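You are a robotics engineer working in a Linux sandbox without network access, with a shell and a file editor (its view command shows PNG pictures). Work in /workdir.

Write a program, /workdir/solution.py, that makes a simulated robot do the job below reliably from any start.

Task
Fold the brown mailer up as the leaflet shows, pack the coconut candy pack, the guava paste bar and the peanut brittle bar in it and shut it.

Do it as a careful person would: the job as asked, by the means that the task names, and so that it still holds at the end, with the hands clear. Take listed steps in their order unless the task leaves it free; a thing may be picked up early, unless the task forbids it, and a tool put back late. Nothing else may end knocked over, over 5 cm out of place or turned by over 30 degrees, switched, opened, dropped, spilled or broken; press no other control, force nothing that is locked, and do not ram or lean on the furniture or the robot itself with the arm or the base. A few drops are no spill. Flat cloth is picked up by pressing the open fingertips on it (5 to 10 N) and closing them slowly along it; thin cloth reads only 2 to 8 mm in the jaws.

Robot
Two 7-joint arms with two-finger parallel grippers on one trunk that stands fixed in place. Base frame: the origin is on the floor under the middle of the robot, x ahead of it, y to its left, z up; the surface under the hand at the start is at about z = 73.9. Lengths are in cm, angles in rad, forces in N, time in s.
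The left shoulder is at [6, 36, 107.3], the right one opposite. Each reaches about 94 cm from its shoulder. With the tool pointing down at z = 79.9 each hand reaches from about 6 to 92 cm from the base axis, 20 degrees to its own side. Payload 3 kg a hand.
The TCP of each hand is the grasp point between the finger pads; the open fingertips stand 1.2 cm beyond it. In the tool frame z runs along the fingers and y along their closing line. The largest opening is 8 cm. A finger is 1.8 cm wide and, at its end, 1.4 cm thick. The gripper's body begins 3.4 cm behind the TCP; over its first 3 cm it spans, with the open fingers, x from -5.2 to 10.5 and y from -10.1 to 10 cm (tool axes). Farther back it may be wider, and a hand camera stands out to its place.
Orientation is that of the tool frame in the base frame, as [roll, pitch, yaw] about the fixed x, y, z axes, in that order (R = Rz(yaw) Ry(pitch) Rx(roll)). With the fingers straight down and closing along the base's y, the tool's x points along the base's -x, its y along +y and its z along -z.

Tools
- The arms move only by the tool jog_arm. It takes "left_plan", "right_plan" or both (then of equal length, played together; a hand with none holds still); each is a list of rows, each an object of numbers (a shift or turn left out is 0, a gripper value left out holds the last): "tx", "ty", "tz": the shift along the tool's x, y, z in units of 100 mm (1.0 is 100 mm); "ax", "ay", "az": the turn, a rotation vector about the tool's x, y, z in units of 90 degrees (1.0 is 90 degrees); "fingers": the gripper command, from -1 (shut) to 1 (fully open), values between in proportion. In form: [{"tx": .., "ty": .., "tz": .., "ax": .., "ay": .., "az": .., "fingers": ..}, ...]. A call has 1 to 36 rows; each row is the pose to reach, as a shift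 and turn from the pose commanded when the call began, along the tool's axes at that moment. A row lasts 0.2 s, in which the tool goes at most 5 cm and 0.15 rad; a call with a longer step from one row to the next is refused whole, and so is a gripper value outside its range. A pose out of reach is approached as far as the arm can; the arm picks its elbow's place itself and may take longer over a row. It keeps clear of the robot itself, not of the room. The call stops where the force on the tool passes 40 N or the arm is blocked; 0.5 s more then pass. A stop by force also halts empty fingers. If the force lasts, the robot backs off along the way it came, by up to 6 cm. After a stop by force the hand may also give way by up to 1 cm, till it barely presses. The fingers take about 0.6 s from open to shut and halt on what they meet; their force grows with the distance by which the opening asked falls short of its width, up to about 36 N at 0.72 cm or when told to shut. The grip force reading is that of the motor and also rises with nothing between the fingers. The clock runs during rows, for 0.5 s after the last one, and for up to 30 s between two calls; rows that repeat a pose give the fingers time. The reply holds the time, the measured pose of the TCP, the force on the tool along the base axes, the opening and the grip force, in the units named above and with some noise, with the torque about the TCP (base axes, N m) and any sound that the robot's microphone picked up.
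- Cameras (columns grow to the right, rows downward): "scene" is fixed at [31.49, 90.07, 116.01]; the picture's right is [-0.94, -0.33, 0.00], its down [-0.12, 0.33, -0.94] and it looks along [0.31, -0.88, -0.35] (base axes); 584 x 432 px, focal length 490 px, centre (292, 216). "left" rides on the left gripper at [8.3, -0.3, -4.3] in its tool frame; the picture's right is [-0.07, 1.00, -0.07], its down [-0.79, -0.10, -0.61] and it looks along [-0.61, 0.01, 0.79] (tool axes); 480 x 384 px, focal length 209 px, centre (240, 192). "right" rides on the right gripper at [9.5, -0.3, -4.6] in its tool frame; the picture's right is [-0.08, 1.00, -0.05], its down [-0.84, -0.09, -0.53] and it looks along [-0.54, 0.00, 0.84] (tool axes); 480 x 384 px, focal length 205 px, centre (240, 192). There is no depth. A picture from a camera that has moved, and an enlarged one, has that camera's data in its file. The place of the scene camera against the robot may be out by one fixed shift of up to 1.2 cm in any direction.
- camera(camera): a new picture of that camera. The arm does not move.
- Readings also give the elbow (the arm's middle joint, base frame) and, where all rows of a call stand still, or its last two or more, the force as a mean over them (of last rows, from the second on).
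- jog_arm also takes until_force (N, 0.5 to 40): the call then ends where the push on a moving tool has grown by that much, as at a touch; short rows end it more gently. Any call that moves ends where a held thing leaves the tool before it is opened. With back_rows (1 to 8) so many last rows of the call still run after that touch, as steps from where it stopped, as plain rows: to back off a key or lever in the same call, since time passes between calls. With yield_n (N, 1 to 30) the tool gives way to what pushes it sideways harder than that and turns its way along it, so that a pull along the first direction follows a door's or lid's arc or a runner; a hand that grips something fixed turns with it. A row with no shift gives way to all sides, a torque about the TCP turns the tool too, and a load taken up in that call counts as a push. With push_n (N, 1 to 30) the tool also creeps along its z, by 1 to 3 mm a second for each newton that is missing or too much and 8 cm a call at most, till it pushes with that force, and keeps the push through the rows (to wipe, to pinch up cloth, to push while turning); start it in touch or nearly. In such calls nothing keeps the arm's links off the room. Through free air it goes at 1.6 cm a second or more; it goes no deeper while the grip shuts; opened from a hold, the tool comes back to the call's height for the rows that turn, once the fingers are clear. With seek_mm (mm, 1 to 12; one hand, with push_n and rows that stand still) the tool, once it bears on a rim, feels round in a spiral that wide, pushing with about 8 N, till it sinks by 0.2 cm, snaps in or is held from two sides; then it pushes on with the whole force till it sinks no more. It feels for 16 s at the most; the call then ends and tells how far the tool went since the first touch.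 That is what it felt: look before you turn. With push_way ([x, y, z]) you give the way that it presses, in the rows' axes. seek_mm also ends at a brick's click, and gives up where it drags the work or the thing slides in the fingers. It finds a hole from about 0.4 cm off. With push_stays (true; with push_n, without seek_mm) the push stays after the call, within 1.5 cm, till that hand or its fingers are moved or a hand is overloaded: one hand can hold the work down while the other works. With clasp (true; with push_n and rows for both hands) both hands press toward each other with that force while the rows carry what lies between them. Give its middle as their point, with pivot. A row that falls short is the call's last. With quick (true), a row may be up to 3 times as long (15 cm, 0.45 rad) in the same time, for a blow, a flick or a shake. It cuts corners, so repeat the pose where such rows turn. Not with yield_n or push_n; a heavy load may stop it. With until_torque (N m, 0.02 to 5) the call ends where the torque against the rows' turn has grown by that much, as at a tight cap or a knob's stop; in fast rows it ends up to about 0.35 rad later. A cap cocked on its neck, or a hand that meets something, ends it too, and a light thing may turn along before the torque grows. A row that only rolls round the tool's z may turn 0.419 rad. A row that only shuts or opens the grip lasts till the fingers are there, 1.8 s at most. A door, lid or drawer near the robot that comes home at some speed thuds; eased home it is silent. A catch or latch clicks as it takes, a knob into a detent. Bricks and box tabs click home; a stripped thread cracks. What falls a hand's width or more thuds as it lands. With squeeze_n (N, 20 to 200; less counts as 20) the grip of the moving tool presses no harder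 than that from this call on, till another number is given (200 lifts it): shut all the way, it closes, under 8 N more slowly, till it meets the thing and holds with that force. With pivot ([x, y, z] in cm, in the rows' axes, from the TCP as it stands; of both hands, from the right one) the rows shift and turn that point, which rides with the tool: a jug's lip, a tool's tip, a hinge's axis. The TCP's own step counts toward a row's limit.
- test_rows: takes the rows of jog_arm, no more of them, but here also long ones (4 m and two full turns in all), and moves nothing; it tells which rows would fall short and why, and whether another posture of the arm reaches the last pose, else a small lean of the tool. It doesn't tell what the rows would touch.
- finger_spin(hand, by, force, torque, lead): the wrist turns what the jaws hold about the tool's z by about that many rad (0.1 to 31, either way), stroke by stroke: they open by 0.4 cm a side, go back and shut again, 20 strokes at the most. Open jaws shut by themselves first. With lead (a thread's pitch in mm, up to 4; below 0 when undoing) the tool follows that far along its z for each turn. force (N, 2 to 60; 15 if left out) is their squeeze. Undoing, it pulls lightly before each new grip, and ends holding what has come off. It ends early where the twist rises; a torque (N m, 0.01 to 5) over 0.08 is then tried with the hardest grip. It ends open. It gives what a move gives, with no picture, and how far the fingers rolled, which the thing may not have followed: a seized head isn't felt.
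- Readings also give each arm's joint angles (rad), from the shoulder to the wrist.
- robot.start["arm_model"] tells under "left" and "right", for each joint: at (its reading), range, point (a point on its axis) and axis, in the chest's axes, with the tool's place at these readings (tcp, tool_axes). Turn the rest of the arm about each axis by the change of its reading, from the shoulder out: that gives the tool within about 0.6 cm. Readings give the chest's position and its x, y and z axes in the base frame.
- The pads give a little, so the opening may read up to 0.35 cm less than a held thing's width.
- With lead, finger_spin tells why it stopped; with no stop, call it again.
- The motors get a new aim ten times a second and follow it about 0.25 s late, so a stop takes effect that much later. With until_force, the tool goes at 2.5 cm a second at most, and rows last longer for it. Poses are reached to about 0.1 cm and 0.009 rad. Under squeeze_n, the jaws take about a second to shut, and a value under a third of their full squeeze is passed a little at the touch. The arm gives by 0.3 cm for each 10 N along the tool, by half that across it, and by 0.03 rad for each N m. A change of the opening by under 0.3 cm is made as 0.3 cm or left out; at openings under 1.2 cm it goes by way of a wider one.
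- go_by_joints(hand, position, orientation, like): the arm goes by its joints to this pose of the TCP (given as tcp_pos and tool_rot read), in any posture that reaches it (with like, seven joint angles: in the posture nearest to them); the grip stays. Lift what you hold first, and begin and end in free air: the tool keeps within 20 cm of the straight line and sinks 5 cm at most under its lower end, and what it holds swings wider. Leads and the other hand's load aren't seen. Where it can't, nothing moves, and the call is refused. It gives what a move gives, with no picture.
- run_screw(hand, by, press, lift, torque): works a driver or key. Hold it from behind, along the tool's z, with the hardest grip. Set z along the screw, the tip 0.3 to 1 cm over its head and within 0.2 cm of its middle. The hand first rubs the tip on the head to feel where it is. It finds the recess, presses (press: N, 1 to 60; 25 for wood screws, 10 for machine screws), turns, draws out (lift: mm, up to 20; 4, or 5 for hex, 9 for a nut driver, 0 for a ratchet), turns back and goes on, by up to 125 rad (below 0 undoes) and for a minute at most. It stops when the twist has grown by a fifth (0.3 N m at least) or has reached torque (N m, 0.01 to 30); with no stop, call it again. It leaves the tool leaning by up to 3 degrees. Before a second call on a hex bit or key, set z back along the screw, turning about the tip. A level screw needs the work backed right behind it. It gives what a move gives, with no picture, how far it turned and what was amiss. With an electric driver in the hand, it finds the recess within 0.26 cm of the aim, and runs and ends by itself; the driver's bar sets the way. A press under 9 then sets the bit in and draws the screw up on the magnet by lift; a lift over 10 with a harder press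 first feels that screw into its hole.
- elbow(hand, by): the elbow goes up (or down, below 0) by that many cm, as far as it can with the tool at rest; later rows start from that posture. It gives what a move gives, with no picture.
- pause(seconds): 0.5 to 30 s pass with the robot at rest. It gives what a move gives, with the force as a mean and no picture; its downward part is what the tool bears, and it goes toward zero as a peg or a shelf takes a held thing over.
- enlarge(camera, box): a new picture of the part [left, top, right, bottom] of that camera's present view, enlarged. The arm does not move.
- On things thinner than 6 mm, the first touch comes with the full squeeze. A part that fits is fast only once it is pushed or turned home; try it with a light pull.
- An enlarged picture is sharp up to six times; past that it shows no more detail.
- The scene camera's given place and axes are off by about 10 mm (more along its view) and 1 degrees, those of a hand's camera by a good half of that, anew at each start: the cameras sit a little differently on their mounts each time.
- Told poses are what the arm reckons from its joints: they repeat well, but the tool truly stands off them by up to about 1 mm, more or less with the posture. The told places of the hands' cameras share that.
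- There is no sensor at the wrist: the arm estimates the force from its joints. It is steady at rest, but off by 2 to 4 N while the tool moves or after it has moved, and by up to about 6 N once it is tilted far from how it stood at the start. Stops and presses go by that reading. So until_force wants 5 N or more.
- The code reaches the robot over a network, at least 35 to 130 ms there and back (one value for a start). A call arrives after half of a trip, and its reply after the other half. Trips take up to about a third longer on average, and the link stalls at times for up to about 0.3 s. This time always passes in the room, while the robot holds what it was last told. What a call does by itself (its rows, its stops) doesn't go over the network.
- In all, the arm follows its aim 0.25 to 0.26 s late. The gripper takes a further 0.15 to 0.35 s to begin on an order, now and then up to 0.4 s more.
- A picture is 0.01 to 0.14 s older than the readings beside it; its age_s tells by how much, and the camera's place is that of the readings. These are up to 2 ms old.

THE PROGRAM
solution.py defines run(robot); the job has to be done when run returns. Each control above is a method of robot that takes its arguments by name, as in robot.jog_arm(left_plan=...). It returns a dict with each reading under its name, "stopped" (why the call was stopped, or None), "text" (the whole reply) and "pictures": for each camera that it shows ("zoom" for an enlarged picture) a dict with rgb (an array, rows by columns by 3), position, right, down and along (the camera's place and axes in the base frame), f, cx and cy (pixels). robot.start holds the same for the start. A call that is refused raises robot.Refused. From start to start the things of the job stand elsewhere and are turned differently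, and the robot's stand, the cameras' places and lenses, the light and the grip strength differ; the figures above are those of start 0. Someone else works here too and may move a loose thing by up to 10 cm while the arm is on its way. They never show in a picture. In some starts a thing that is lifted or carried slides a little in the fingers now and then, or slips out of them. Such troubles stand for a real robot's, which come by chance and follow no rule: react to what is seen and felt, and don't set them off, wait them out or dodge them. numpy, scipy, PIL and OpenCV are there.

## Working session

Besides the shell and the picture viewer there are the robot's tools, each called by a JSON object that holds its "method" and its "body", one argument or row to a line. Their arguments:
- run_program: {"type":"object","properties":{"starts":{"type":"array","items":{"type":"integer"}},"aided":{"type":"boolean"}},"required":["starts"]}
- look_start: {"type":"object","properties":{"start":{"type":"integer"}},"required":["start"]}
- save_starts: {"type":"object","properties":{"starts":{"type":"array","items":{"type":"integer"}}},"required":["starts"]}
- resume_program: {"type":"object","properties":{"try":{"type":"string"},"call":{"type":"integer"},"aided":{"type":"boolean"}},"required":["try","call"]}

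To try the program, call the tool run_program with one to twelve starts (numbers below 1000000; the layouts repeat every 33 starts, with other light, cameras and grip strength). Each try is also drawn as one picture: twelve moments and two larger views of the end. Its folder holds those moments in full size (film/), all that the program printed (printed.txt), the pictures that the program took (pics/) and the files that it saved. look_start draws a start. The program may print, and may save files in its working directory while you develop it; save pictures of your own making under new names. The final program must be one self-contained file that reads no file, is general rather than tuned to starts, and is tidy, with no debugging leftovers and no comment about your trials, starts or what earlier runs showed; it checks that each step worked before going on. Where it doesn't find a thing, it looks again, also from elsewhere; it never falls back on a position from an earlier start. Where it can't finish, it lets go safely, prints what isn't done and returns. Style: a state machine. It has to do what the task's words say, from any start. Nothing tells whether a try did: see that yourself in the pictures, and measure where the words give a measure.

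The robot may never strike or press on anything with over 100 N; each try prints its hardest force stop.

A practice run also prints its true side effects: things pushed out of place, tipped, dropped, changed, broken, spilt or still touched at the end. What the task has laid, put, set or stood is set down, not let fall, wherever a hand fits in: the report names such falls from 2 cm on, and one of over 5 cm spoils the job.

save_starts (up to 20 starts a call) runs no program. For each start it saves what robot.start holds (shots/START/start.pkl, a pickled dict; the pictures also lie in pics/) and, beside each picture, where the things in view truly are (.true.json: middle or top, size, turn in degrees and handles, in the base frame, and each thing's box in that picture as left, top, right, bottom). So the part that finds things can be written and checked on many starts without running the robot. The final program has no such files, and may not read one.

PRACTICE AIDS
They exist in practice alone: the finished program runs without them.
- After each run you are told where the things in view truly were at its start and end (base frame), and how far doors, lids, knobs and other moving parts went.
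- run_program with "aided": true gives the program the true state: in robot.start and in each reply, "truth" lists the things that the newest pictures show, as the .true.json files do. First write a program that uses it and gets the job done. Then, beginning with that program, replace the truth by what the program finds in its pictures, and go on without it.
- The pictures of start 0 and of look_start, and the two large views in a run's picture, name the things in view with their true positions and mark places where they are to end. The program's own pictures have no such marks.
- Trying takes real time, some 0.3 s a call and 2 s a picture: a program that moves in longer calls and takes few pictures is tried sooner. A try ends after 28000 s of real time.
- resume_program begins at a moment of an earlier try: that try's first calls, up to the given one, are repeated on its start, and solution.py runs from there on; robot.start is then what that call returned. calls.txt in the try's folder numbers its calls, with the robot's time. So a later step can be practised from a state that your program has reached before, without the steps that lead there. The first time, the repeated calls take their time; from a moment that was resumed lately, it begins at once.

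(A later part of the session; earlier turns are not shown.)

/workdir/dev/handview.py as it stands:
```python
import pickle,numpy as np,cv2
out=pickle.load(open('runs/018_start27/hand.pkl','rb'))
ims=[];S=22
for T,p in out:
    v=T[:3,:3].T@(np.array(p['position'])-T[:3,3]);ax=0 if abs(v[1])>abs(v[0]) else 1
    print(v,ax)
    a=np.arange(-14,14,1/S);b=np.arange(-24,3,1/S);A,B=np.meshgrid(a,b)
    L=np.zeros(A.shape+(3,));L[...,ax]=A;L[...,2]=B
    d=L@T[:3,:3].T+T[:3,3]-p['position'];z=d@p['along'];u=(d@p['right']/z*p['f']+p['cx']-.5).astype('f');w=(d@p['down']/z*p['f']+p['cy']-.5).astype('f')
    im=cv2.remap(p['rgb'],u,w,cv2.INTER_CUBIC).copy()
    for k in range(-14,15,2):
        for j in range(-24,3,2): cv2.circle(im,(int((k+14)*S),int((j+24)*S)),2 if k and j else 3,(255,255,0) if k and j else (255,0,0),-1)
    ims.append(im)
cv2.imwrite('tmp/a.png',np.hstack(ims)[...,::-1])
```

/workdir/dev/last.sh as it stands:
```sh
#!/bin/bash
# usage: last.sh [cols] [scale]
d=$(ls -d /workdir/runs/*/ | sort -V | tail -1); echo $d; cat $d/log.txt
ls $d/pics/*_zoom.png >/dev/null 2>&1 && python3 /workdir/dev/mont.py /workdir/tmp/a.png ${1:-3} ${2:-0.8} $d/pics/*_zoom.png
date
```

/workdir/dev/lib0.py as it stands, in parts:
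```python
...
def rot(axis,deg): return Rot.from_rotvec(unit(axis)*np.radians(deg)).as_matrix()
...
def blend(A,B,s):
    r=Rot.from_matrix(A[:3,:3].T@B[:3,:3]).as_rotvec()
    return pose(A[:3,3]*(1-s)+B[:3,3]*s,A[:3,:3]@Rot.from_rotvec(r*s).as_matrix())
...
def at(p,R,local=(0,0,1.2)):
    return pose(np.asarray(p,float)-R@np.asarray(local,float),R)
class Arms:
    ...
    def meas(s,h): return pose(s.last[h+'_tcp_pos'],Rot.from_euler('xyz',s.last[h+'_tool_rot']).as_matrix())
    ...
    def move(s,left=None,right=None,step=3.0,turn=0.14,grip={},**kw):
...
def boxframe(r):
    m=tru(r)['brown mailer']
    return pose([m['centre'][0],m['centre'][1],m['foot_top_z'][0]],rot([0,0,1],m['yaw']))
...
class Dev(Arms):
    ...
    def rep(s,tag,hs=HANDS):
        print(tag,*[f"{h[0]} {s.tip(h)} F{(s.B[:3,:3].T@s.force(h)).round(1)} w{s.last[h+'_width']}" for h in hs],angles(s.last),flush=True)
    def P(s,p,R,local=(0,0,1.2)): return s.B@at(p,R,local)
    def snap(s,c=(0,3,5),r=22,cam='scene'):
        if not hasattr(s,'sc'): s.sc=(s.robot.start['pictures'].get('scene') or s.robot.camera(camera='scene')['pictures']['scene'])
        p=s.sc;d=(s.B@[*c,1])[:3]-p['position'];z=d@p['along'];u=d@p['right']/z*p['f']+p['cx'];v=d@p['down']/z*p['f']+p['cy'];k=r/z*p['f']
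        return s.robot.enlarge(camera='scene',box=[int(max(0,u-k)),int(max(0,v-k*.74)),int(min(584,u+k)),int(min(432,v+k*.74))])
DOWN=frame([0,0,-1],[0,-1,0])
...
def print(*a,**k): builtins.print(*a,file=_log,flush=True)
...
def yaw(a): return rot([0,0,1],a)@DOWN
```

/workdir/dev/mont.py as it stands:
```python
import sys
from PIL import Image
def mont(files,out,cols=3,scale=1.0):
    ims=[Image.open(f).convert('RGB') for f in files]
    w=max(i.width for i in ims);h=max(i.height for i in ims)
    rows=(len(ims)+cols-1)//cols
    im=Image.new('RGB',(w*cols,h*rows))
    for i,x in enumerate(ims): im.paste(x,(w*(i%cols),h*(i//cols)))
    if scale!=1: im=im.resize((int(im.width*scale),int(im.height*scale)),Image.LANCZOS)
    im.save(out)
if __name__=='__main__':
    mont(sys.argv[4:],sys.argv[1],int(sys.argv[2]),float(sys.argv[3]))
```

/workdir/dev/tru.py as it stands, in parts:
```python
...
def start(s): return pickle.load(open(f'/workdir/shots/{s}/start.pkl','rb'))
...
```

View /workdir/tmp/a.png

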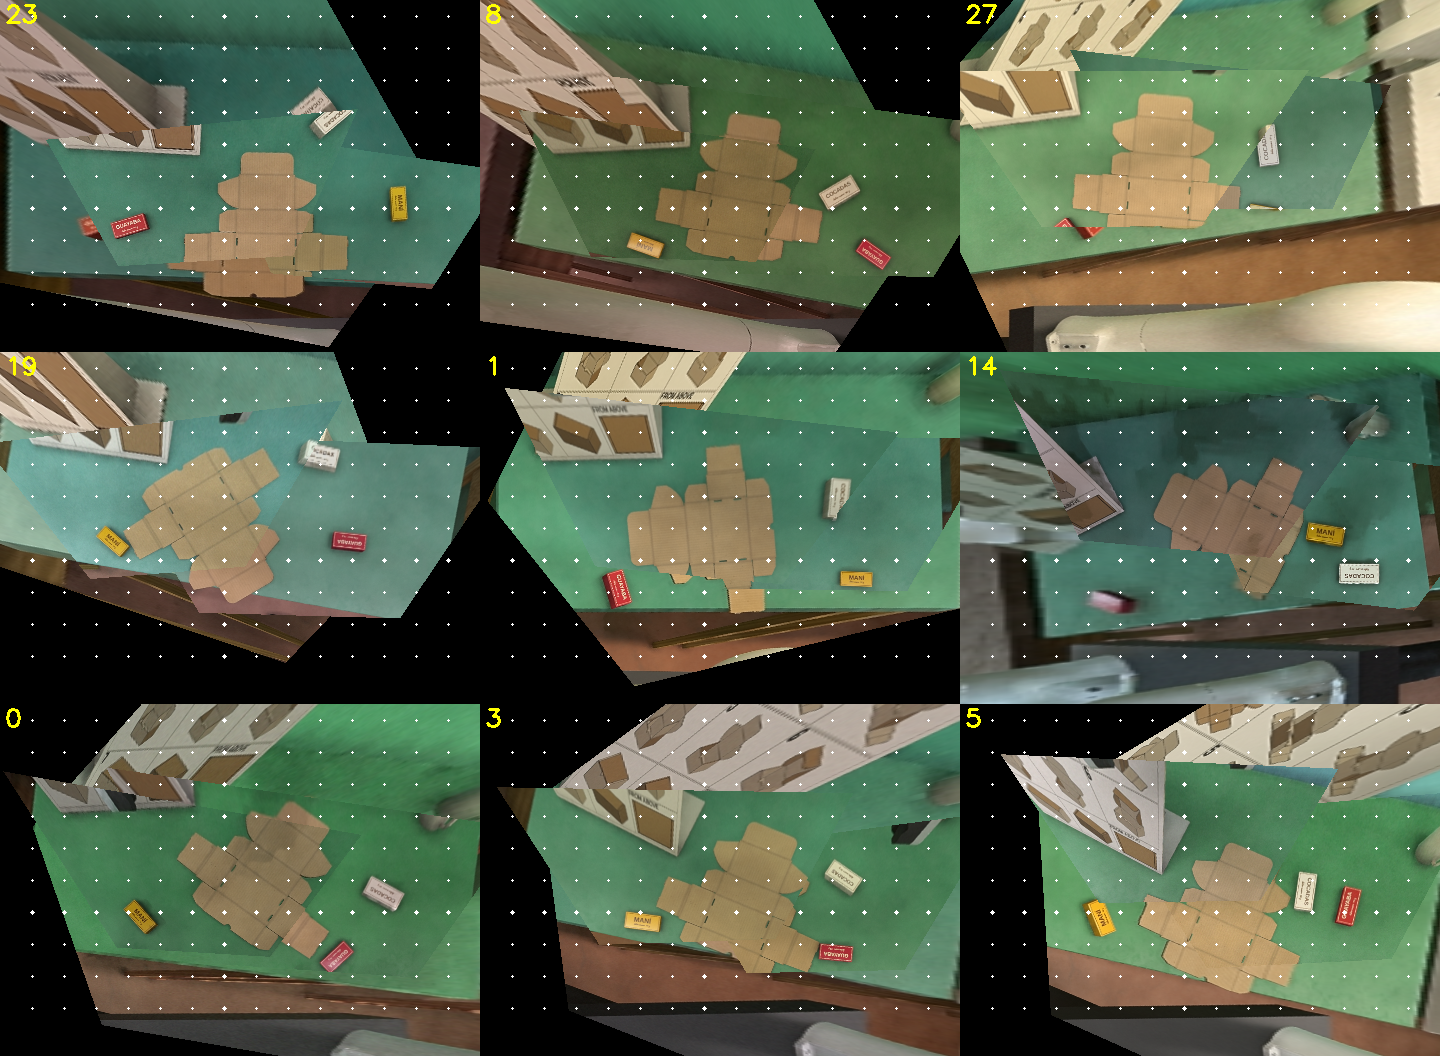

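```bash
cd /workdir && cat > dev/e8.py <<'EOF'
def run(robot):
    A=Dev(robot);P=A.P
    sc=robot.start['pictures']['scene'];z0=A.B[2,3]
    c=np.array([45,-30,z0+12]);v=np.array(sc['position'])-c;a=np.degrees(np.arctan2(v[1],v[0]))
    out=[]
    for k in (0,90):
        y=(a+k+60)%180-60
        A.move(right=at(c,rot([0,0,1],y-90)@DOWN),grip={'right':4})
        r=A.snap((np.linalg.inv(A.B)@[*(c+[0,0,11]),1])[:3],19);out.append((A.meas('right'),r['pictures']['zoom']))
    pickle.dump(out,open('hand.pkl','wb'))
    RL=yaw(-90)
    A.move(right=P([25,-5,15],yaw(90)),left=P([-7,0,3],RL),grip={'left':7,'right':0})
    A.move(left=[P([-7,0,.8],RL),P([-7,0,0],RL)],step=.5);A.rep('press')
    A.move(left=P([-7,-3.5,0],RL),step=.7);A.rep('drag')
    A.move(left=P([-7,-3.5,0],yaw(-100)),step=.7);A.rep('turn')
    A.move(left=P([-7,-3.5,0],yaw(-90)),step=.7);A.rep('turn')
    A.move(left=P([-7,-3.5,-.3],yaw(-90)),step=.7);A.rep('hard')
    A.B=boxframe(A.last)
    RR=rot([0,1,0],10)@yaw(90)
    A.move(right=[P([8,-11,10],RR),P([8,-11,1],RR)])
    for a in (10,30,50,70,85):
        t=np.radians(a)
        A.move(right=P([8,-5.65-4*np.cos(t)-1.5,.3-4*np.sin(t)],RR),step=.7,until_force=8);A.rep(f'a {a}')
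    A.snap((0,-5,0),20)
    A.last=robot.pause(seconds=6)
    A.move(right=P([8,-15,0],RR));A.rep('free')
EOF
cat dev/lib0.py dev/e8.py > solution.py
```

```text
(no output)
```

{"method": "run_program", "body": {
  "starts": [23],
  "aided": true
}}

```text
start 23: the program crashed; ended at 10 s after 5 calls; force stops 0; side effects: none; picture: runs/019_start23/film.png
truly, at the start (base frame, cm): brown mailer middle [36.3, -12.8, 73.3], turned -91.0 degrees; coconut candy pack middle [77.0, -32.7, 74.0]; brown mailer inside top [36.7, -12.8, 73.5], turned -91.0 degrees; guava paste bar middle [44.4, 29.1, 74.0], turned -73.0 degrees; peanut brittle bar middle [50.1, -53.5, 73.9], turned -176.0 degrees; brown mailer right inner wall middle [35.7, -34.5, 73.3], turned to 0.0 degrees (shut 90.0, open 0.0); brown mailer right wall top middle [35.8, -30.5, 73.3], turned to 0.0 degrees (shut 90.0, open 0.0); brown mailer left back ear middle [45.8, -1.0, 73.3], turned to 0.0 degrees (shut 90.0, open 0.0); brown mailer left inner wall middle [36.8, 8.9, 73.3], turned to 0.0 degrees (shut 90.0, open 0.0); brown mailer left wall top middle [36.7, 4.9, 73.3], turned to 0.0 degrees (shut 90.0, open 0.0); brown mailer left lid wing middle [55.1, -1.7, 73.3], turned to 0.0 degrees (shut 90.0, open 0.0); brown mailer right outer wall middle [35.9, -26.4, 73.3], turned to -0.0 degrees (shut 90.0, open 0.0); brown mailer left outer wall middle [36.6, 0.8, 73.3], turned to -0.0 degrees (shut 90.0, open 0.0); brown mailer right back ear middle [45.2, -25.0, 73.3], turned to 0.0 degrees (shut 90.0, open 0.0); brown mailer right front ear middle [26.7, -24.6, 73.3], turned to -0.0 degrees (shut 90.0, open 0.0); brown mailer back wall middle [45.7, -13.0, 73.3],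 turned to -0.0 degrees (shut 90.0, open 0.0)
truly, at the end (base frame, cm): brown mailer middle [36.3, -12.8, 73.3], turned -91.0 degrees; coconut candy pack middle [77.0, -32.7, 74.0]; brown mailer inside top [36.7, -12.8, 73.5], turned -91.0 degrees; guava paste bar middle [44.4, 29.1, 74.0], turned -73.0 degrees; peanut brittle bar middle [50.1, -53.5, 73.9], turned -176.0 degrees; brown mailer left outer wall middle [36.6, 0.8, 73.3], turned to -0.0 degrees (shut 90.0, open 0.0); brown mailer left back ear middle [45.8, -1.0, 73.3], turned to 0.0 degrees (shut 90.0, open 0.0); brown mailer left front ear middle [27.3, -0.6, 73.3], turned to -0.0 degrees (shut 90.0, open 0.0); brown mailer left wall top middle [36.7, 4.9, 73.3], turned to 0.0 degrees (shut 90.0, open 0.0); brown mailer back wall middle [45.7, -13.0, 73.3], turned to -0.0 degrees (shut 90.0, open 0.0); brown mailer front wall middle [26.9, -12.6, 73.3], turned to -0.0 degrees (shut 90.0, open 0.0); brown mailer left inner wall middle [36.8, 8.9, 73.3], turned to 0.0 degrees (shut 90.0, open 0.0); brown mailer right inner wall middle [35.7, -34.5, 73.3], turned to 0.0 degrees (shut 90.0, open 0.0); brown mailer right wall top middle [35.8, -30.5, 73.3], turned to 0.0 degrees (shut 90.0, open 0.0); brown mailer left lid wing middle [55.1, -1.7, 73.3], turned to 0.0 degrees (shut 90.0, open 0.0); brown mailer right outer wall middle [35.9, -26.4, 73.3], turned to -0.0 degrees (shut 90.0, open 0.0)
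truly, parts that move: brown mailer right inner wall turns from 90 (shut) to 0 (open) degrees: 0 at the start, 0 to 0 on the way, 0 at the end; brown mailer right wall top turns from 90 (shut) to 0 (open) degrees: 0 at the start, 0 to 0 on the way, 0 at the end; brown mailer left back ear turns from 90 (shut) to 0 (open) degrees: 0 at the start, 0 to 0 on the way, 0 at the end; brown mailer left inner wall turns from 90 (shut) to 0 (open) degrees: 0 at the start, 0 to 0 on the way, 0 at the end; brown mailer left wall top turns from 90 (shut) to 0 (open) degrees: 0 at the start, 0 to 0 on the way, 0 at the end; brown mailer left lid wing turns from 90 (shut) to 0 (open) degrees: 0 at the start, 0 to 0 on the way, 0 at the end; brown mailer right outer wall turns from 90 (shut) to 0 (open) degrees: -0 at the start, -0 to -0 on the way, -0 at the end; brown mailer left outer wall turns from 90 (shut) to 0 (open) degrees: -0 at the start, -0 to -0 on the way, -0 at the end
Traceback (most recent call last):
  File "solution.py", line 100, in run
    A.move(right=P([25,-5,15],yaw(90)),left=P([-7,0,3],RL),grip={'left':7,'right':0})
    ~~~~~~^^^^^^^^^^^^^^^^^^^^^^^^^^^^^^^^^^^^^^^^^^^^^^^^^^^^^^^^^^^^^^^^^^^^^^^^^^^
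  File "solution.py", line 53, in move
    if 'until_force' not in kw and 'push_n' not in kw: raise RuntimeError('stopped')
                                                       ^^^^^^^^^^^^^^^^^^^^^^^^^^^^^
RuntimeError: stopped
```

```bash
cd /workdir && bash dev/last.sh 3 1; cp tmp/a.png tmp/b.png; sed -i 's/018_start27/019_start23/' dev/handview.py; python3 dev/handview.py
```

```text
/workdir/runs/019_start23/
   EXTRA {'right hand out of reach, approached as far as the arm can': 'row 16 (row 16: joint 2, 4 at its end (1 is at the shoulder); short by 0.9 cm and 0.122 rad)'}
   STOP None ['right']
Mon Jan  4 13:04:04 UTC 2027
[ 72.86398997   0.20514644 -27.69694353] 1
[-3.13714739e-02 -7.26717130e+01 -2.81557765e+01] 0
```

View /workdir/tmp/a.png

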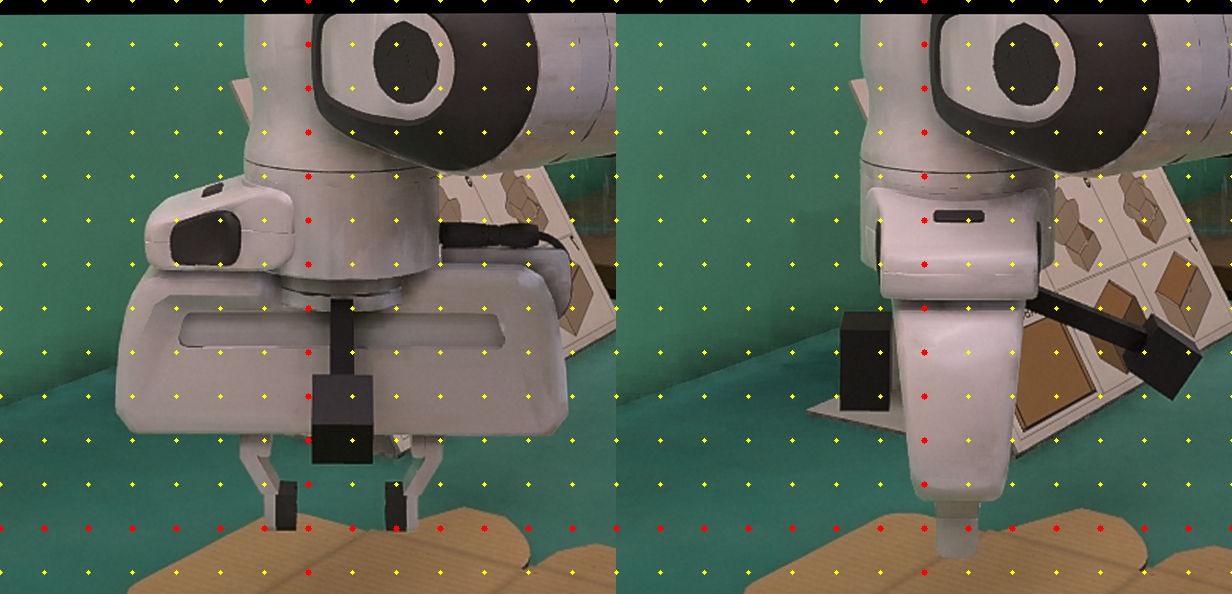

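```bash
cd /workdir && python3 - <<'EOF'
s=open('dev/e8.py').read()
s=s.replace("P([25,-5,15],yaw(90))","P([20,5,10],yaw(90))").replace("for k in (0,90):\n        y=(a+k+60)%180-60","for k in (0,):\n        y=(a+k+60)%180+120\n        A.move(right=at(c,rot([0,0,1],y-90-110)@DOWN))")
open('dev/e8.py','w').write(s)
EOF
cat dev/lib0.py dev/e8.py > solution.py
```

```text
(no output)
```

{"method": "run_program", "body": {
  "starts": [23],
  "aided": true
}}

```text
start 23: the program crashed; ended at 25 s after 10 calls; force stops 0; side effects: sweets box is still touched; sweets box front is still touched; picture: runs/020_start23/film.png
truly, at the start (base frame, cm): brown mailer middle [36.3, -12.8, 73.3], turned -91.0 degrees; coconut candy pack middle [77.0, -32.7, 74.0]; brown mailer inside top [36.7, -12.8, 73.5], turned -91.0 degrees; guava paste bar middle [44.4, 29.1, 74.0], turned -73.0 degrees; peanut brittle bar middle [50.1, -53.5, 73.9], turned -176.0 degrees; brown mailer right inner wall middle [35.7, -34.5, 73.3], turned to 0.0 degrees (shut 90.0, open 0.0); brown mailer right wall top middle [35.8, -30.5, 73.3], turned to 0.0 degrees (shut 90.0, open 0.0); brown mailer left back ear middle [45.8, -1.0, 73.3], turned to 0.0 degrees (shut 90.0, open 0.0); brown mailer left inner wall middle [36.8, 8.9, 73.3], turned to 0.0 degrees (shut 90.0, open 0.0); brown mailer left wall top middle [36.7, 4.9, 73.3], turned to 0.0 degrees (shut 90.0, open 0.0); brown mailer left lid wing middle [55.1, -1.7, 73.3], turned to 0.0 degrees (shut 90.0, open 0.0); brown mailer right outer wall middle [35.9, -26.4, 73.3], turned to -0.0 degrees (shut 90.0, open 0.0); brown mailer left outer wall middle [36.6, 0.8, 73.3], turned to -0.0 degrees (shut 90.0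, open 0.0); brown mailer right back ear middle [45.2, -25.0, 73.3], turned to 0.0 degrees (shut 90.0, open 0.0); brown mailer right front ear middle [26.7, -24.6, 73.3], turned to -0.0 degrees (shut 90.0, open 0.0); brown mailer back wall middle [45.7, -13.0, 73.3], turned to -0.0 degrees (shut 90.0, open 0.0)
truly, at the end (base frame, cm): brown mailer middle [34.8, -12.6, 73.3], turned -90.0 degrees; coconut candy pack middle [77.0, -32.7, 74.0]; brown mailer inside top [35.2, -12.6, 73.5], turned -90.0 degrees; guava paste bar middle [44.4, 29.1, 74.0], turned -73.0 degrees; peanut brittle bar middle [50.1, -53.5, 73.9], turned -176.0 degrees; brown mailer left outer wall middle [34.9, 1.0, 73.3], turned to 0.0 degrees (shut 90.0, open 0.0); brown mailer left front ear middle [25.6, -0.6, 73.3], turned to 0.0 degrees (shut 90.0, open 0.0); brown mailer front wall middle [25.4, -12.6, 73.3], turned to -0.0 degrees (shut 90.0, open 0.0); brown mailer left wall top middle [34.9, 5.0, 73.3], turned to -0.0 degrees (shut 90.0, open 0.0); brown mailer right front ear middle [25.5, -24.6, 73.3], turned to 0.0 degrees (shut 90.0, open 0.0); brown mailer right outer wall middle [34.7, -26.2, 73.3], turned to -0.0 degrees (shut 90.0, open 0.0); brown mailer left back ear middle [44.2, -0.7, 73.3], turned to 0.0 degrees (shut 90.0, open 0.0); brown mailer right wall top middle [34.7, -30.3, 73.3], turned to 0.0 degrees (shut 90.0, open 0.0); brown mailer back wall middle [44.2, -12.7, 73.3], turned to -0.0 degrees (shut 90.0, open 0.0); brown mailer left inner wall middle [35.0, 9.1, 73.3], turned to -0.0 degrees (shut 90.0, open 0.0); brown mailer right inner wall middle [34.6, -34.4, 73.3], turned to 0.0 degrees (shut 90.0, open 0.0)
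truly, parts that move: brown mailer right inner wall turns from 90 (shut) to 0 (open) degrees: 0 at the start, 0 to 0 on the way, 0 at the end; brown mailer right wall top turns from 90 (shut) to 0 (open) degrees: 0 at the start, 0 to 0 on the way, 0 at the end; brown mailer left back ear turns from 90 (shut) to 0 (open) degrees: 0 at the start, 0 to 0 on the way, 0 at the end; brown mailer left inner wall turns from 90 (shut) to 0 (open) degrees: 0 at the start, 0 to 0 on the way, -0 at the end; brown mailer left wall top turns from 90 (shut) to 0 (open) degrees: 0 at the start, 0 to 0 on the way, -0 at the end; brown mailer left lid wing turns from 90 (shut) to 0 (open) degrees: 0 at the start, 0 to 0 on the way, 0 at the end; brown mailer right outer wall turns from 90 (shut) to 0 (open) degrees: -0 at the start, -0 to -0 on the way, -0 at the end; brown mailer left outer wall turns from 90 (shut) to 0 (open) degrees: -0 at the start, -0 to -0 on the way, 0 at the end
Traceback (most recent call last):
  File "solution.py", line 109, in run
    A.move(right=[P([8,-11,10],RR),P([8,-11,1],RR)])
    ~~~~~~^^^^^^^^^^^^^^^^^^^^^^^^^^^^^^^^^^^^^^^^^^
  File "solution.py", line 53, in move
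    if 'until_force' not in kw and 'push_n' not in kw: raise RuntimeError('stopped')
                                                       ^^^^^^^^^^^^^^^^^^^^^^^^^^^^^
RuntimeError: stopped
```

```bash
cd /workdir && bash dev/last.sh 2 1
```

```text
/workdir/runs/020_start23/
press l [-6.99  0.08  0.27] F[-1.8  2.   7.4] w7.0 r [20.02  4.96 10.03] F[-2.2 -1.3  1.7] w0.0  | [36.3, -12.8, 73.3] yaw -91.0 tilt 0
drag l [-6.92 -3.35  0.26] F[1.8 4.8 3.9] w6.99 r [20.01  4.97 10.02] F[-2.2 -1.2  1.6] w0.0  | [34.9, -12.8, 73.3] yaw -90.0 tilt 0
turn l [-6.82 -3.5   0.25] F[3.3 0.1 5.9] w7.0 r [20.03  4.96 10.02] F[-1.7 -2.3  2.6] w0.0  | [34.7, -12.6, 73.3] yaw -91.0 tilt 0
turn l [-6.99 -3.47  0.26] F[-0.5  0.2  9. ] w6.99 r [20.01  4.96 10.03] F[-1.8 -2.4  2.7] w0.0  | [34.8, -12.6, 73.3] yaw -90.0 tilt 0
hard l [-6.99 -3.47  0.25] F[-4.5 -0.9 17.4] w6.99 r [20.    4.95 10.04] F[-1.8 -2.4  2.7] w0.0  | [34.8, -12.6, 73.3] yaw -90.0 tilt 0
   EXTRA {'right hand out of reach, approached as far as the arm can': 'row 5 (row 5: joint 4 at its end (1 is at the shoulder); short by 1.7 cm and 0.017 rad)'}
   STOP None ['right']
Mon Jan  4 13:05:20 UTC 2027
```

View /workdir/tmp/a.png

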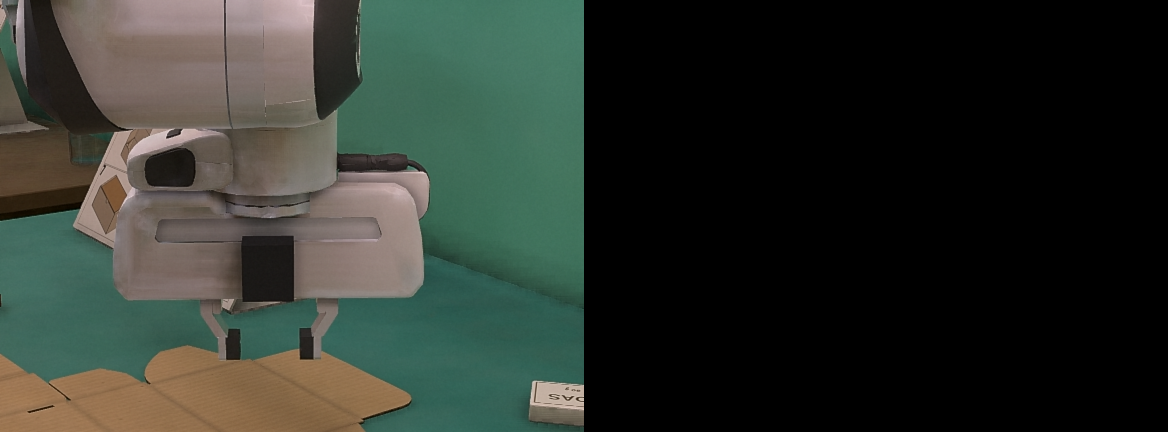

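```bash
cd /workdir && cat > dev/kin.py <<'EOF'
import numpy as np,pickle
from scipy.spatial.transform import Rotation as Rot
def rv(a,q):
    K=np.array([[0,-a[2],a[1]],[a[2],0,-a[0]],[-a[1],a[0],0]]);return np.eye(3)+np.sin(q)*K+(1-np.cos(q))*K@K
class Kin:
    def __init__(s,start,h):
        m=start['arm_model'][h];C=np.array(start['chest axes']).T;c=np.array(start['chest position'])
        s.q0=np.array(m['at']);s.lim=np.array(m['range']);s.p=np.array(m['point'])@C.T+c;s.a=np.array(m['axis'])@C.T;s.a/=np.linalg.norm(s.a,axis=1)[:,None]
        s.tcp=C@m['tcp']+c;s.R=C@np.array(m['tool_axes']).T
    def fk(s,q):
        R=np.eye(3);t=np.zeros(3);P=[];A=[]
        for i in range(7):
            P.append(R@s.p[i]+t);A.append(R@s.a[i]);Ri=rv(s.a[i],q[i]-s.q0[i]);t=R@(s.p[i]-Ri@s.p[i])+t;R=R@Ri
        T=np.eye(4);T[:3,:3]=R@s.R;T[:3,3]=R@s.tcp+t
        return T,np.array(P),np.array(A)
    def ik(s,G,q,n=40):
        q=q.copy();mid=s.lim.mean(1);half=(s.lim[:,1]-s.lim[:,0])/2
        for _ in range(n):
            T,P,A=s.fk(q);e=np.r_[(G[:3,3]-T[:3,3])/30,Rot.from_matrix(G[:3,:3]@T[:3,:3].T).as_rotvec()]
            J=np.vstack([np.cross(A,T[:3,3]-P).T/30,A.T]);u=(q-mid)/half
            Ji=J.T@np.linalg.inv(J@J.T+1e-3*np.eye(6));dq=Ji@e-(np.eye(7)-Ji@J)@(u**9)*.3
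            q=np.clip(q+dq*min(1,.3/max(abs(dq).max(),1e-9)),s.lim[:,0],s.lim[:,1])
            if abs(dq).max()<2e-3:break
        T=s.fk(q)[0]
        return q,np.linalg.norm(G[:3,3]-T[:3,3])+10*Rot.from_matrix(G[:3,:3]@T[:3,:3].T).magnitude()
    def margin(s,q):
        m=np.minimum(q-s.lim[:,0],s.lim[:,1]-q);return m.min(),int(m.argmin())+1
EOF
cat > dev/t1.py <<'EOF'
import sys,os; sys.path.insert(0,'/workdir/dev'); os.chdir('/workdir/tmp')
from lib0 import *
from builtins import print
from kin import *; from tru import start
d=start(8);K=Kin(d,'right');T0=K.fk(K.q0)[0]
for tag,R in (('down',yaw(90)),('out30',rot([0,1,0],30)@yaw(90)),('front30',rot([1,0,0],30)@yaw(90)),('back30',rot([1,0,0],-30)@yaw(90)),('back55',rot([1,0,0],-55)@yaw(150)),('in30',rot([0,1,0],-30)@yaw(0))):
  print(tag)
  for X in range(85,19,-5):
    o=[]
    for Y in range(20,-61,-10):
        G=at([X,Y,78],rot([0,0,1],-90)@R);q=K.q0
        for s in np.linspace(0,1,6)[1:]: q,e=K.ik(blend(T0,G,s),q)
        o.append('  .   ' if e>.1 else '%.2f/%d'%K.margin(q))
    print(X,*o)
EOF
python3 dev/t1.py
```

```text
down
85   .      .      .      .      .    0.50/2 0.51/2 0.38/2   .   
80   .      .      .    0.54/2 0.69/2 0.75/2 0.76/2 0.71/2 0.60/2
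75   .      .    0.57/2 0.75/2 0.85/2 0.91/2 0.91/2 0.88/2 0.80/2
70   .    0.50/2 0.75/2 0.90/2 0.99/2 1.03/2 1.04/2 1.01/2 0.94/2
65   .    0.69/2 0.88/2 1.01/2 1.07/4 1.00/4 0.99/4 1.05/4 1.05/2
60 0.55/2 0.82/2 0.99/2 1.03/4 0.89/4 0.81/4 0.80/4 0.86/4 0.99/4
55 0.69/2 0.92/2 1.07/4 0.86/4 0.71/4 0.64/4 0.63/4 0.69/4 0.82/4
50 0.79/2 1.00/2 0.91/4 0.70/4 0.55/4 0.47/4 0.47/4 0.53/4 0.66/4
45 0.87/2 1.06/4 0.78/4 0.56/4 0.40/4 0.32/4 0.31/4 0.38/4 0.52/4
40 0.93/2 0.94/4 0.66/4 0.43/4 0.26/4 0.17/4 0.16/4 0.24/4 0.39/4
35 0.98/2 0.83/4 0.55/4 0.31/4 0.13/4 0.03/4 0.03/4 0.12/4 0.28/4
30 1.02/2 0.75/4 0.46/4 0.20/4 0.01/4   .      .    0.02/4 0.17/4
25 1.02/4 0.68/4 0.38/4 0.12/4   .      .      .      .    0.09/4
20 0.97/4 0.63/4 0.33/4 0.10/4   .      .      .      .    0.12/4
out30
85   .      .      .      .    0.42/2 0.44/2   .      .      .   
80   .      .    0.46/2 0.62/2 0.69/2 0.71/2 0.67/2 0.54/2   .   
75   .    0.48/2 0.68/2 0.79/2 0.85/2 0.87/2 0.84/2 0.76/2 0.59/2
70 0.39/2 0.67/2 0.82/2 0.92/2 0.98/2 1.00/2 0.97/2 0.90/2 0.78/2
65 0.60/2 0.80/2 0.93/2 1.03/2 1.07/4 1.06/4 1.08/2 1.02/2 0.91/2
60 0.72/2 0.90/2 0.96/6 0.98/4 0.90/4 0.89/4 0.94/4 1.07/4 1.01/2
55 0.82/2 0.85/6 0.91/6 0.83/4 0.75/4 0.73/4 0.78/4 0.90/4 0.99/7
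50 0.78/6 0.78/6 0.85/4 0.71/4 0.61/4 0.59/4 0.63/4 0.75/4 0.90/7
45 0.70/6 0.74/6 0.75/4 0.59/4 0.48/4 0.45/4 0.49/4 0.62/4 0.81/7
40 0.63/6 0.74/6 0.66/4 0.48/4 0.36/4 0.31/4 0.36/4 0.49/4 0.68/4
35 0.57/6 0.75/6 0.59/4 0.39/4 0.24/4 0.18/4 0.22/4 0.37/4 0.57/4
30 0.52/6 0.71/6 0.53/4 0.31/4 0.13/4 0.05/4 0.09/4 0.26/4 0.47/4
25 0.57/6 0.68/5 0.47/4 0.24/4 0.03/4   .      .    0.15/4 0.39/4
20 0.63/6 0.55/5 0.38/5 0.17/4   .      .      .    0.01/4 0.31/4
front30
85   .      .    0.40/2 0.60/2 0.69/2 0.73/2 0.73/2 0.69/2 0.61/2
80   .    0.34/2 0.62/2 0.75/2 0.75/6 0.64/6 0.61/6 0.63/6 0.72/6
75   .    0.57/2 0.76/2 0.82/6 0.65/6 0.52/6 0.48/6 0.52/6 0.61/6
70 0.43/2 0.70/2 0.87/2 0.78/6 0.58/6 0.37/6 0.36/6 0.41/6 0.52/6
65 0.58/2 0.81/2 0.96/2 0.79/6 0.59/6 0.22/6 0.23/6 0.32/6 0.44/6
60 0.69/2 0.89/2 0.99/6 0.84/6 0.70/6 0.65/5 0.13/6 0.22/6 0.36/6
55 0.76/2 0.95/2 0.97/4 0.82/4 0.73/5 0.55/5 0.04/6 0.13/6 0.29/6
50 0.81/2 0.99/2 0.85/4 0.69/4 0.59/4 0.48/5 0.49/5 0.05/6 0.32/7
45 0.85/2 0.98/4 0.74/4 0.56/4 0.45/4 0.38/4 0.35/4   .    0.29/7
40 0.86/2 0.89/4 0.64/4 0.44/4 0.33/4 0.25/4 0.21/4   .    0.16/6
35 0.86/2 0.81/4 0.55/4 0.33/4 0.22/4 0.05/5 0.08/4   .    0.10/6
30 0.85/2 0.55/3 0.43/4 0.35/4 0.12/4 0.03/5   .    0.12/4 0.10/4
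25 0.55/3 0.57/3 0.37/4 0.18/4 0.03/4   .      .    0.06/4 0.26/4
20 0.57/3 0.56/4 0.30/4 0.17/4   .      .      .      .    0.25/4
back30
85   .      .      .      .      .      .      .      .      .   
80   .      .      .      .      .      .      .      .      .   
75   .      .      .      .      .      .      .      .      .   
70   .      .      .    0.38/2 0.62/2 0.70/2 0.70/2 0.65/2 0.48/2
65   .      .    0.47/2 0.71/2 0.82/2 0.88/2 0.88/2 0.84/2 0.75/2
60   .    0.35/2 0.72/2 0.87/2 0.97/2 1.01/2 1.02/2 0.98/2 0.90/2
55   .    0.65/2 0.86/2 1.00/2 1.08/2 1.07/4 1.07/4 1.10/2 1.03/2
50 0.49/2 0.79/2 0.97/2 1.09/4 0.95/4 0.88/4 0.87/4 0.93/4 1.06/4
45 0.66/2 0.90/2 1.07/2 0.91/4 0.78/4 0.70/4 0.69/4 0.76/4 0.88/4
40 0.77/2 0.99/2 0.96/4 0.76/4 0.61/4 0.53/4 0.53/4 0.59/4 0.72/4
35 0.85/2 1.06/2 0.82/4 0.61/4 0.46/4 0.38/4 0.37/4 0.44/4 0.57/4
30 0.92/2 0.96/4 0.69/4 0.48/4 0.32/4 0.22/4 0.21/4 0.29/4 0.44/4
25 0.97/2 0.86/4 0.59/4 0.36/4 0.19/4 0.08/4 0.07/4 0.16/4 0.32/4
20 1.02/2 0.77/4 0.50/4 0.27/4 0.07/4   .      .    0.04/4 0.22/4
back55
85   .      .      .      .      .      .      .      .      .   
80   .      .      .      .      .      .      .      .      .   
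75   .      .      .      .      .      .      .      .      .   
70   .      .      .      .      .      .      .      .      .   
65   .      .      .      .      .      .      .      .      .   
60   .      .      .    0.36/2 0.57/2 0.64/2 0.65/2 0.60/2 0.44/2
55   .      .    0.44/2 0.66/2 0.77/2 0.82/2 0.83/2 0.79/2 0.70/2
50   .    0.35/2 0.67/2 0.82/2 0.91/2 0.95/2 0.96/2 0.89/7 0.79/7
45   .    0.61/2 0.81/2 0.94/2 1.02/2 1.06/2 0.97/7 0.88/7 0.79/7
40 0.45/2 0.75/2 0.92/2 1.04/2 0.96/4 0.89/4 0.88/4 0.87/7 0.78/7
35 0.62/2 0.85/2 1.01/2 0.93/4 0.79/4 0.71/4 0.70/4 0.76/4 0.77/7
30 0.73/2 0.94/2 0.98/4 0.77/4 0.63/4 0.55/4 0.54/4 0.60/4 0.74/4
25 0.81/2 1.01/2 0.85/4 0.64/4 0.48/4 0.39/4 0.38/4 0.45/4 0.59/4
20 0.88/2 1.00/4 0.73/4 0.51/4 0.35/4 0.24/4 0.23/4 0.31/4 0.46/4
in30
85   .      .      .      .      .      .    0.43/2 0.44/2   .   
80   .      .      .      .    0.48/2 0.64/2 0.71/2 0.71/2 0.65/2
75   .      .      .    0.51/2 0.72/2 0.82/2 0.87/2 0.87/2 0.82/2
70   .      .    0.41/2 0.71/2 0.86/2 0.95/2 0.99/2 0.99/2 0.95/2
65   .      .    0.65/2 0.84/2 0.97/2 1.06/2 1.08/4 1.08/4 1.05/2
60   .    0.47/2 0.77/2 0.94/2 1.06/7 0.97/4 0.90/4 0.90/4 0.97/4
55   .    0.63/2 0.86/2 0.92/7 0.95/4 0.81/4 0.74/4 0.75/4 0.82/4
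50   .    0.75/2 0.83/7 0.83/7 0.80/4 0.66/4 0.59/4 0.60/4 0.68/4
45 0.54/2 0.78/7 0.75/7 0.78/7 0.66/4 0.51/4 0.45/4 0.47/4 0.56/4
40 0.66/2 0.71/7 0.68/7 0.70/7 0.52/4 0.38/4 0.31/4 0.34/4 0.45/4
35 0.69/7 0.65/7 0.63/7 0.63/4 0.41/4 0.25/4 0.18/4 0.22/4 0.35/4
30 0.64/7 0.61/7 0.58/7 0.53/4 0.30/4 0.11/4 0.05/4 0.11/4 0.26/4
25 0.61/7 0.57/7 0.53/7 0.44/4 0.20/4   .      .    0.00/4 0.19/4
20 0.58/7 0.54/7 0.49/7 0.37/4 0.07/4   .      .      .    0.12/4
```

```bash
cd /workdir && cat runs/020_start23/calls.txt | cut -c1-100; cat > dev/e9.py <<'EOF'
def run(robot):
    A=Dev(robot);P=A.P
    RR=rot([1,0,0],-8)@yaw(90)
    A.move(right=[P([12,0,10],RR),P([5,-11,6],RR),P([5,-11,1],RR)])
    for a in (10,30,50,70,85):
        t=np.radians(a)
        A.move(right=P([5,-5.65-3.6*np.cos(t)-1.6,.3-3.6*np.sin(t)],RR),step=.7,until_force=8);A.rep(f'a {a}')
    A.snap((0,-5,0),20)
    A.last=robot.pause(seconds=6)
    A.move(right=P([5,-13,2],RR));A.rep('free')
EOF
cat dev/lib0.py dev/e9.py > solution.py
```

```text
1 3.8 s jog_arm
2 9.2 s jog_arm
3 9.3 s enlarge
4 13.7 s jog_arm
5 15.7 s jog_arm
6 17.2 s jog_arm
7 18.2 s jog_arm
8 19.2 s jog_arm
9 20.0 s jog_arm
10 25.0 s jog_arm
```

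{"method": "resume_program", "body": {
  "try": "020_start23",
  "call": 9,
  "aided": true
}}

```text
start 23: the program crashed; ended at 25 s after 1 calls; force stops 0; side effects: sweets box is still touched; sweets box front is still touched; picture: runs/021_start23/film.png
truly, at the start (base frame, cm): brown mailer middle [36.3, -12.8, 73.3], turned -91.0 degrees; coconut candy pack middle [77.0, -32.7, 74.0]; brown mailer inside top [36.7, -12.8, 73.5], turned -91.0 degrees; guava paste bar middle [44.4, 29.1, 74.0], turned -73.0 degrees; peanut brittle bar middle [50.1, -53.5, 73.9], turned -176.0 degrees; brown mailer right inner wall middle [35.7, -34.5, 73.3], turned to 0.0 degrees (shut 90.0, open 0.0); brown mailer right wall top middle [35.8, -30.5, 73.3], turned to 0.0 degrees (shut 90.0, open 0.0); brown mailer left back ear middle [45.8, -1.0, 73.3], turned to 0.0 degrees (shut 90.0, open 0.0); brown mailer left inner wall middle [36.8, 8.9, 73.3], turned to 0.0 degrees (shut 90.0, open 0.0); brown mailer left wall top middle [36.7, 4.9, 73.3], turned to 0.0 degrees (shut 90.0, open 0.0); brown mailer left lid wing middle [55.1, -1.7, 73.3], turned to 0.0 degrees (shut 90.0, open 0.0); brown mailer right outer wall middle [35.9, -26.4, 73.3], turned to -0.0 degrees (shut 90.0, open 0.0); brown mailer left outer wall middle [36.6, 0.8, 73.3], turned to -0.0 degrees (shut 90.0, open 0.0); brown mailer right back ear middle [45.2, -25.0, 73.3], turned to 0.0 degrees (shut 90.0, open 0.0); brown mailer right front ear middle [26.7, -24.6, 73.3], turned to -0.0 degrees (shut 90.0, open 0.0); brown mailer back wall middle [45.7, -13.0, 73.3], turned to -0.0 degrees (shut 90.0, open 0.0)
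truly, at the end (base frame, cm): brown mailer middle [34.8, -12.6, 73.3], turned -90.0 degrees; coconut candy pack middle [77.0, -32.7, 74.0]; brown mailer inside top [35.2, -12.6, 73.5], turned -90.0 degrees; guava paste bar middle [44.4, 29.1, 74.0], turned -73.0 degrees; peanut brittle bar middle [50.1, -53.5, 73.9], turned -176.0 degrees; brown mailer left outer wall middle [34.9, 1.0, 73.3], turned to 0.0 degrees (shut 90.0, open 0.0); brown mailer front wall middle [25.4, -12.6, 73.3], turned to -0.0 degrees (shut 90.0, open 0.0); brown mailer left front ear middle [25.6, -0.6, 73.3], turned to 0.0 degrees (shut 90.0, open 0.0); brown mailer right front ear middle [25.5, -24.6, 73.3], turned to 0.0 degrees (shut 90.0, open 0.0); brown mailer left wall top middle [34.9, 5.0, 73.3], turned to -0.0 degrees (shut 90.0, open 0.0); brown mailer left back ear middle [44.2, -0.7, 73.3], turned to 0.0 degrees (shut 90.0, open 0.0); brown mailer back wall middle [44.2, -12.7, 73.3], turned to -0.0 degrees (shut 90.0, open 0.0); brown mailer left inner wall middle [35.0, 9.1, 73.3], turned to -0.0 degrees (shut 90.0, open 0.0); brown mailer right outer wall middle [34.7, -26.2, 73.3], turned to -0.0 degrees (shut 90.0, open 0.0); brown mailer right wall top middle [34.7, -30.3, 73.3], turned to 0.0 degrees (shut 90.0, open 0.0); brown mailer left lid wing middle [53.5, -1.3, 73.3], turned to 0.0 degrees (shut 90.0, open 0.0)
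truly, parts that move: brown mailer right inner wall turns from 90 (shut) to 0 (open) degrees: 0 at the start, 0 to 0 on the way, 0 at the end; brown mailer right wall top turns from 90 (shut) to 0 (open) degrees: 0 at the start, 0 to 0 on the way, 0 at the end; brown mailer left back ear turns from 90 (shut) to 0 (open) degrees: 0 at the start, 0 to 0 on the way, 0 at the end; brown mailer left inner wall turns from 90 (shut) to 0 (open) degrees: 0 at the start, 0 to 0 on the way, -0 at the end; brown mailer left wall top turns from 90 (shut) to 0 (open) degrees: 0 at the start, 0 to 0 on the way, -0 at the end; brown mailer left lid wing turns from 90 (shut) to 0 (open) degrees: 0 at the start, 0 to 0 on the way, 0 at the end; brown mailer right outer wall turns from 90 (shut) to 0 (open) degrees: -0 at the start, -0 to -0 on the way, -0 at the end; brown mailer left outer wall turns from 90 (shut) to 0 (open) degrees: -0 at the start, -0 to -0 on the way, 0 at the end
Traceback (most recent call last):
  File "solution.py", line 92, in run
    A.move(right=[P([12,0,10],RR),P([5,-11,6],RR),P([5,-11,1],RR)])
    ~~~~~~^^^^^^^^^^^^^^^^^^^^^^^^^^^^^^^^^^^^^^^^^^^^^^^^^^^^^^^^^
  File "solution.py", line 53, in move
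    if 'until_force' not in kw and 'push_n' not in kw: raise RuntimeError('stopped')
                                                       ^^^^^^^^^^^^^^^^^^^^^^^^^^^^^
RuntimeError: stopped
```

```bash
cd /workdir && bash dev/last.sh 2 1
```

```text
/workdir/runs/021_start23/
   EXTRA {'right hand out of reach, approached as far as the arm can': 'row 10 (row 10: joint 4 at its end (1 is at the shoulder); short by 2.1 cm and 0.0 rad)'}
   STOP None ['right']
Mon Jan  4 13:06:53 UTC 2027
```

```bash
cd /workdir && cat > dev/e9.py <<'EOF'
def run(robot):
    A=Dev(robot);P=A.P
    RL=yaw(-90);RR=yaw(90)
    A.move(left=[P([-7,-2,4],RL),P([-9,-11,4],RL)],grip={'left':0})
    A.move(right=[P([8,0,4],RR),P([8,0,1],RR)]);A.move(right=P([8,0,-.1],RR),step=.5)
    A.move(left=P([-8,-11,1],RL))
    for a in (10,30,50,70,85):
        t=np.radians(a)
        A.move(left=P([-8,-5.65-3.6*np.cos(t)-1.6,.3-3.6*np.sin(t)],RL),step=.7,until_force=8);A.rep(f'a {a}')
    A.snap((0,-5,0),20)
    A.last=robot.pause(seconds=6)
    A.move(left=P([-8,-13,2],RL));A.rep('free')
EOF
cat dev/lib0.py dev/e9.py > solution.py
```

```text
(no output)
```

{"method": "resume_program", "body": {
  "try": "020_start23",
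  "call": 9,
  "aided": true
}}

```text
start 23: the program ran to its end; ended at 40 s after 13 calls; force stops 0; side effects: the hand isn't clear of sweets box; picture: runs/022_start23/film.png
truly, at the start (base frame, cm): brown mailer middle [36.3, -12.8, 73.3], turned -91.0 degrees; coconut candy pack middle [77.0, -32.7, 74.0]; brown mailer inside top [36.7, -12.8, 73.5], turned -91.0 degrees; guava paste bar middle [44.4, 29.1, 74.0], turned -73.0 degrees; peanut brittle bar middle [50.1, -53.5, 73.9], turned -176.0 degrees; brown mailer right inner wall middle [35.7, -34.5, 73.3], turned to 0.0 degrees (shut 90.0, open 0.0); brown mailer right wall top middle [35.8, -30.5, 73.3], turned to 0.0 degrees (shut 90.0, open 0.0); brown mailer left back ear middle [45.8, -1.0, 73.3], turned to 0.0 degrees (shut 90.0, open 0.0); brown mailer left inner wall middle [36.8, 8.9, 73.3], turned to 0.0 degrees (shut 90.0, open 0.0); brown mailer left wall top middle [36.7, 4.9, 73.3], turned to 0.0 degrees (shut 90.0, open 0.0); brown mailer left lid wing middle [55.1, -1.7, 73.3], turned to 0.0 degrees (shut 90.0, open 0.0); brown mailer right outer wall middle [35.9, -26.4, 73.3], turned to -0.0 degrees (shut 90.0, open 0.0); brown mailer left outer wall middle [36.6, 0.8, 73.3], turned to -0.0 degrees (shut 90.0, open 0.0); brown mailer right back ear middle [45.2, -25.0, 73.3], turned to 0.0 degrees (shut 90.0, open 0.0); brown mailer right front ear middle [26.7, -24.6, 73.3], turned to -0.0 degrees (shut 90.0, open 0.0); brown mailer back wall middle [45.7, -13.0, 73.3], turned to -0.0 degrees (shut 90.0, open 0.0)
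truly, at the end (base frame, cm): brown mailer middle [34.9, -13.0, 73.5], turned -93.0 degrees; coconut candy pack middle [77.0, -32.7, 74.0]; peanut brittle bar middle [50.1, -53.5, 73.9], turned -176.0 degrees; brown mailer right outer wall middle [34.3, -26.6, 73.5], turned to -0.1 degrees (shut 90.0, open 0.0); brown mailer left front ear middle [26.4, -0.6, 72.5], turned to 0.2 degrees (shut 90.0, open 0.0); brown mailer front wall middle [25.7, -12.6, 72.5], turned to -17.2 degrees (shut 90.0, open 0.0); brown mailer right wall top middle [34.1, -30.7, 73.4], turned to 0.0 degrees (shut 90.0, open 0.0); brown mailer right front ear middle [25.2, -24.6, 72.5], turned to 0.5 degrees (shut 90.0, open 0.0); brown mailer right back ear middle [43.6, -25.4, 73.4], turned to 0.0 degrees (shut 90.0, open 0.0); brown mailer back wall middle [44.3, -13.4, 73.4], turned to -0.0 degrees (shut 90.0, open 0.0); brown mailer right inner wall middle [33.9, -34.7, 73.4], turned to 0.0 degrees (shut 90.0, open 0.0); brown mailer left outer wall middle [35.5, 0.6, 73.5], turned to 0.2 degrees (shut 90.0, open 0.0); brown mailer left wall top middle [35.7, 4.7, 73.5], turned to -0.0 degrees (shut 90.0, open 0.0); brown mailer right lid wing middle [52.9, -25.3, 73.3], turned to 0.0 degrees (shut 90.0, open 0.0); brown mailer left inner wall middle [35.9, 8.7, 73.5], turned to -0.0 degrees (shut 90.0, open 0.0); brown mailer lid middle [53.5, -13.9, 73.3], turned to 0.7 degrees (shut 90.0, open 0.0)
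truly, parts that move: brown mailer right inner wall turns from 90 (shut) to 0 (open) degrees: 0 at the start, 0 to 0 on the way, 0 at the end; brown mailer right wall top turns from 90 (shut) to 0 (open) degrees: 0 at the start, 0 to 0 on the way, 0 at the end; brown mailer left back ear turns from 90 (shut) to 0 (open) degrees: 0 at the start, 0 to 0.7 on the way, 0.7 at the end; brown mailer left inner wall turns from 90 (shut) to 0 (open) degrees: 0 at the start, 0 to 0 on the way, -0 at the end; brown mailer left wall top turns from 90 (shut) to 0 (open) degrees: 0 at the start, 0 to 0 on the way, -0 at the end; brown mailer left lid wing turns from 90 (shut) to 0 (open) degrees: 0 at the start, 0 to 0 on the way, 0 at the end; brown mailer right outer wall turns from 90 (shut) to 0 (open) degrees: -0 at the start, -0.1 to -0 on the way, -0.1 at the end; brown mailer left outer wall turns from 90 (shut) to 0 (open) degrees: -0 at the start, -0 to 0.5 on the way, 0.2 at the end
```

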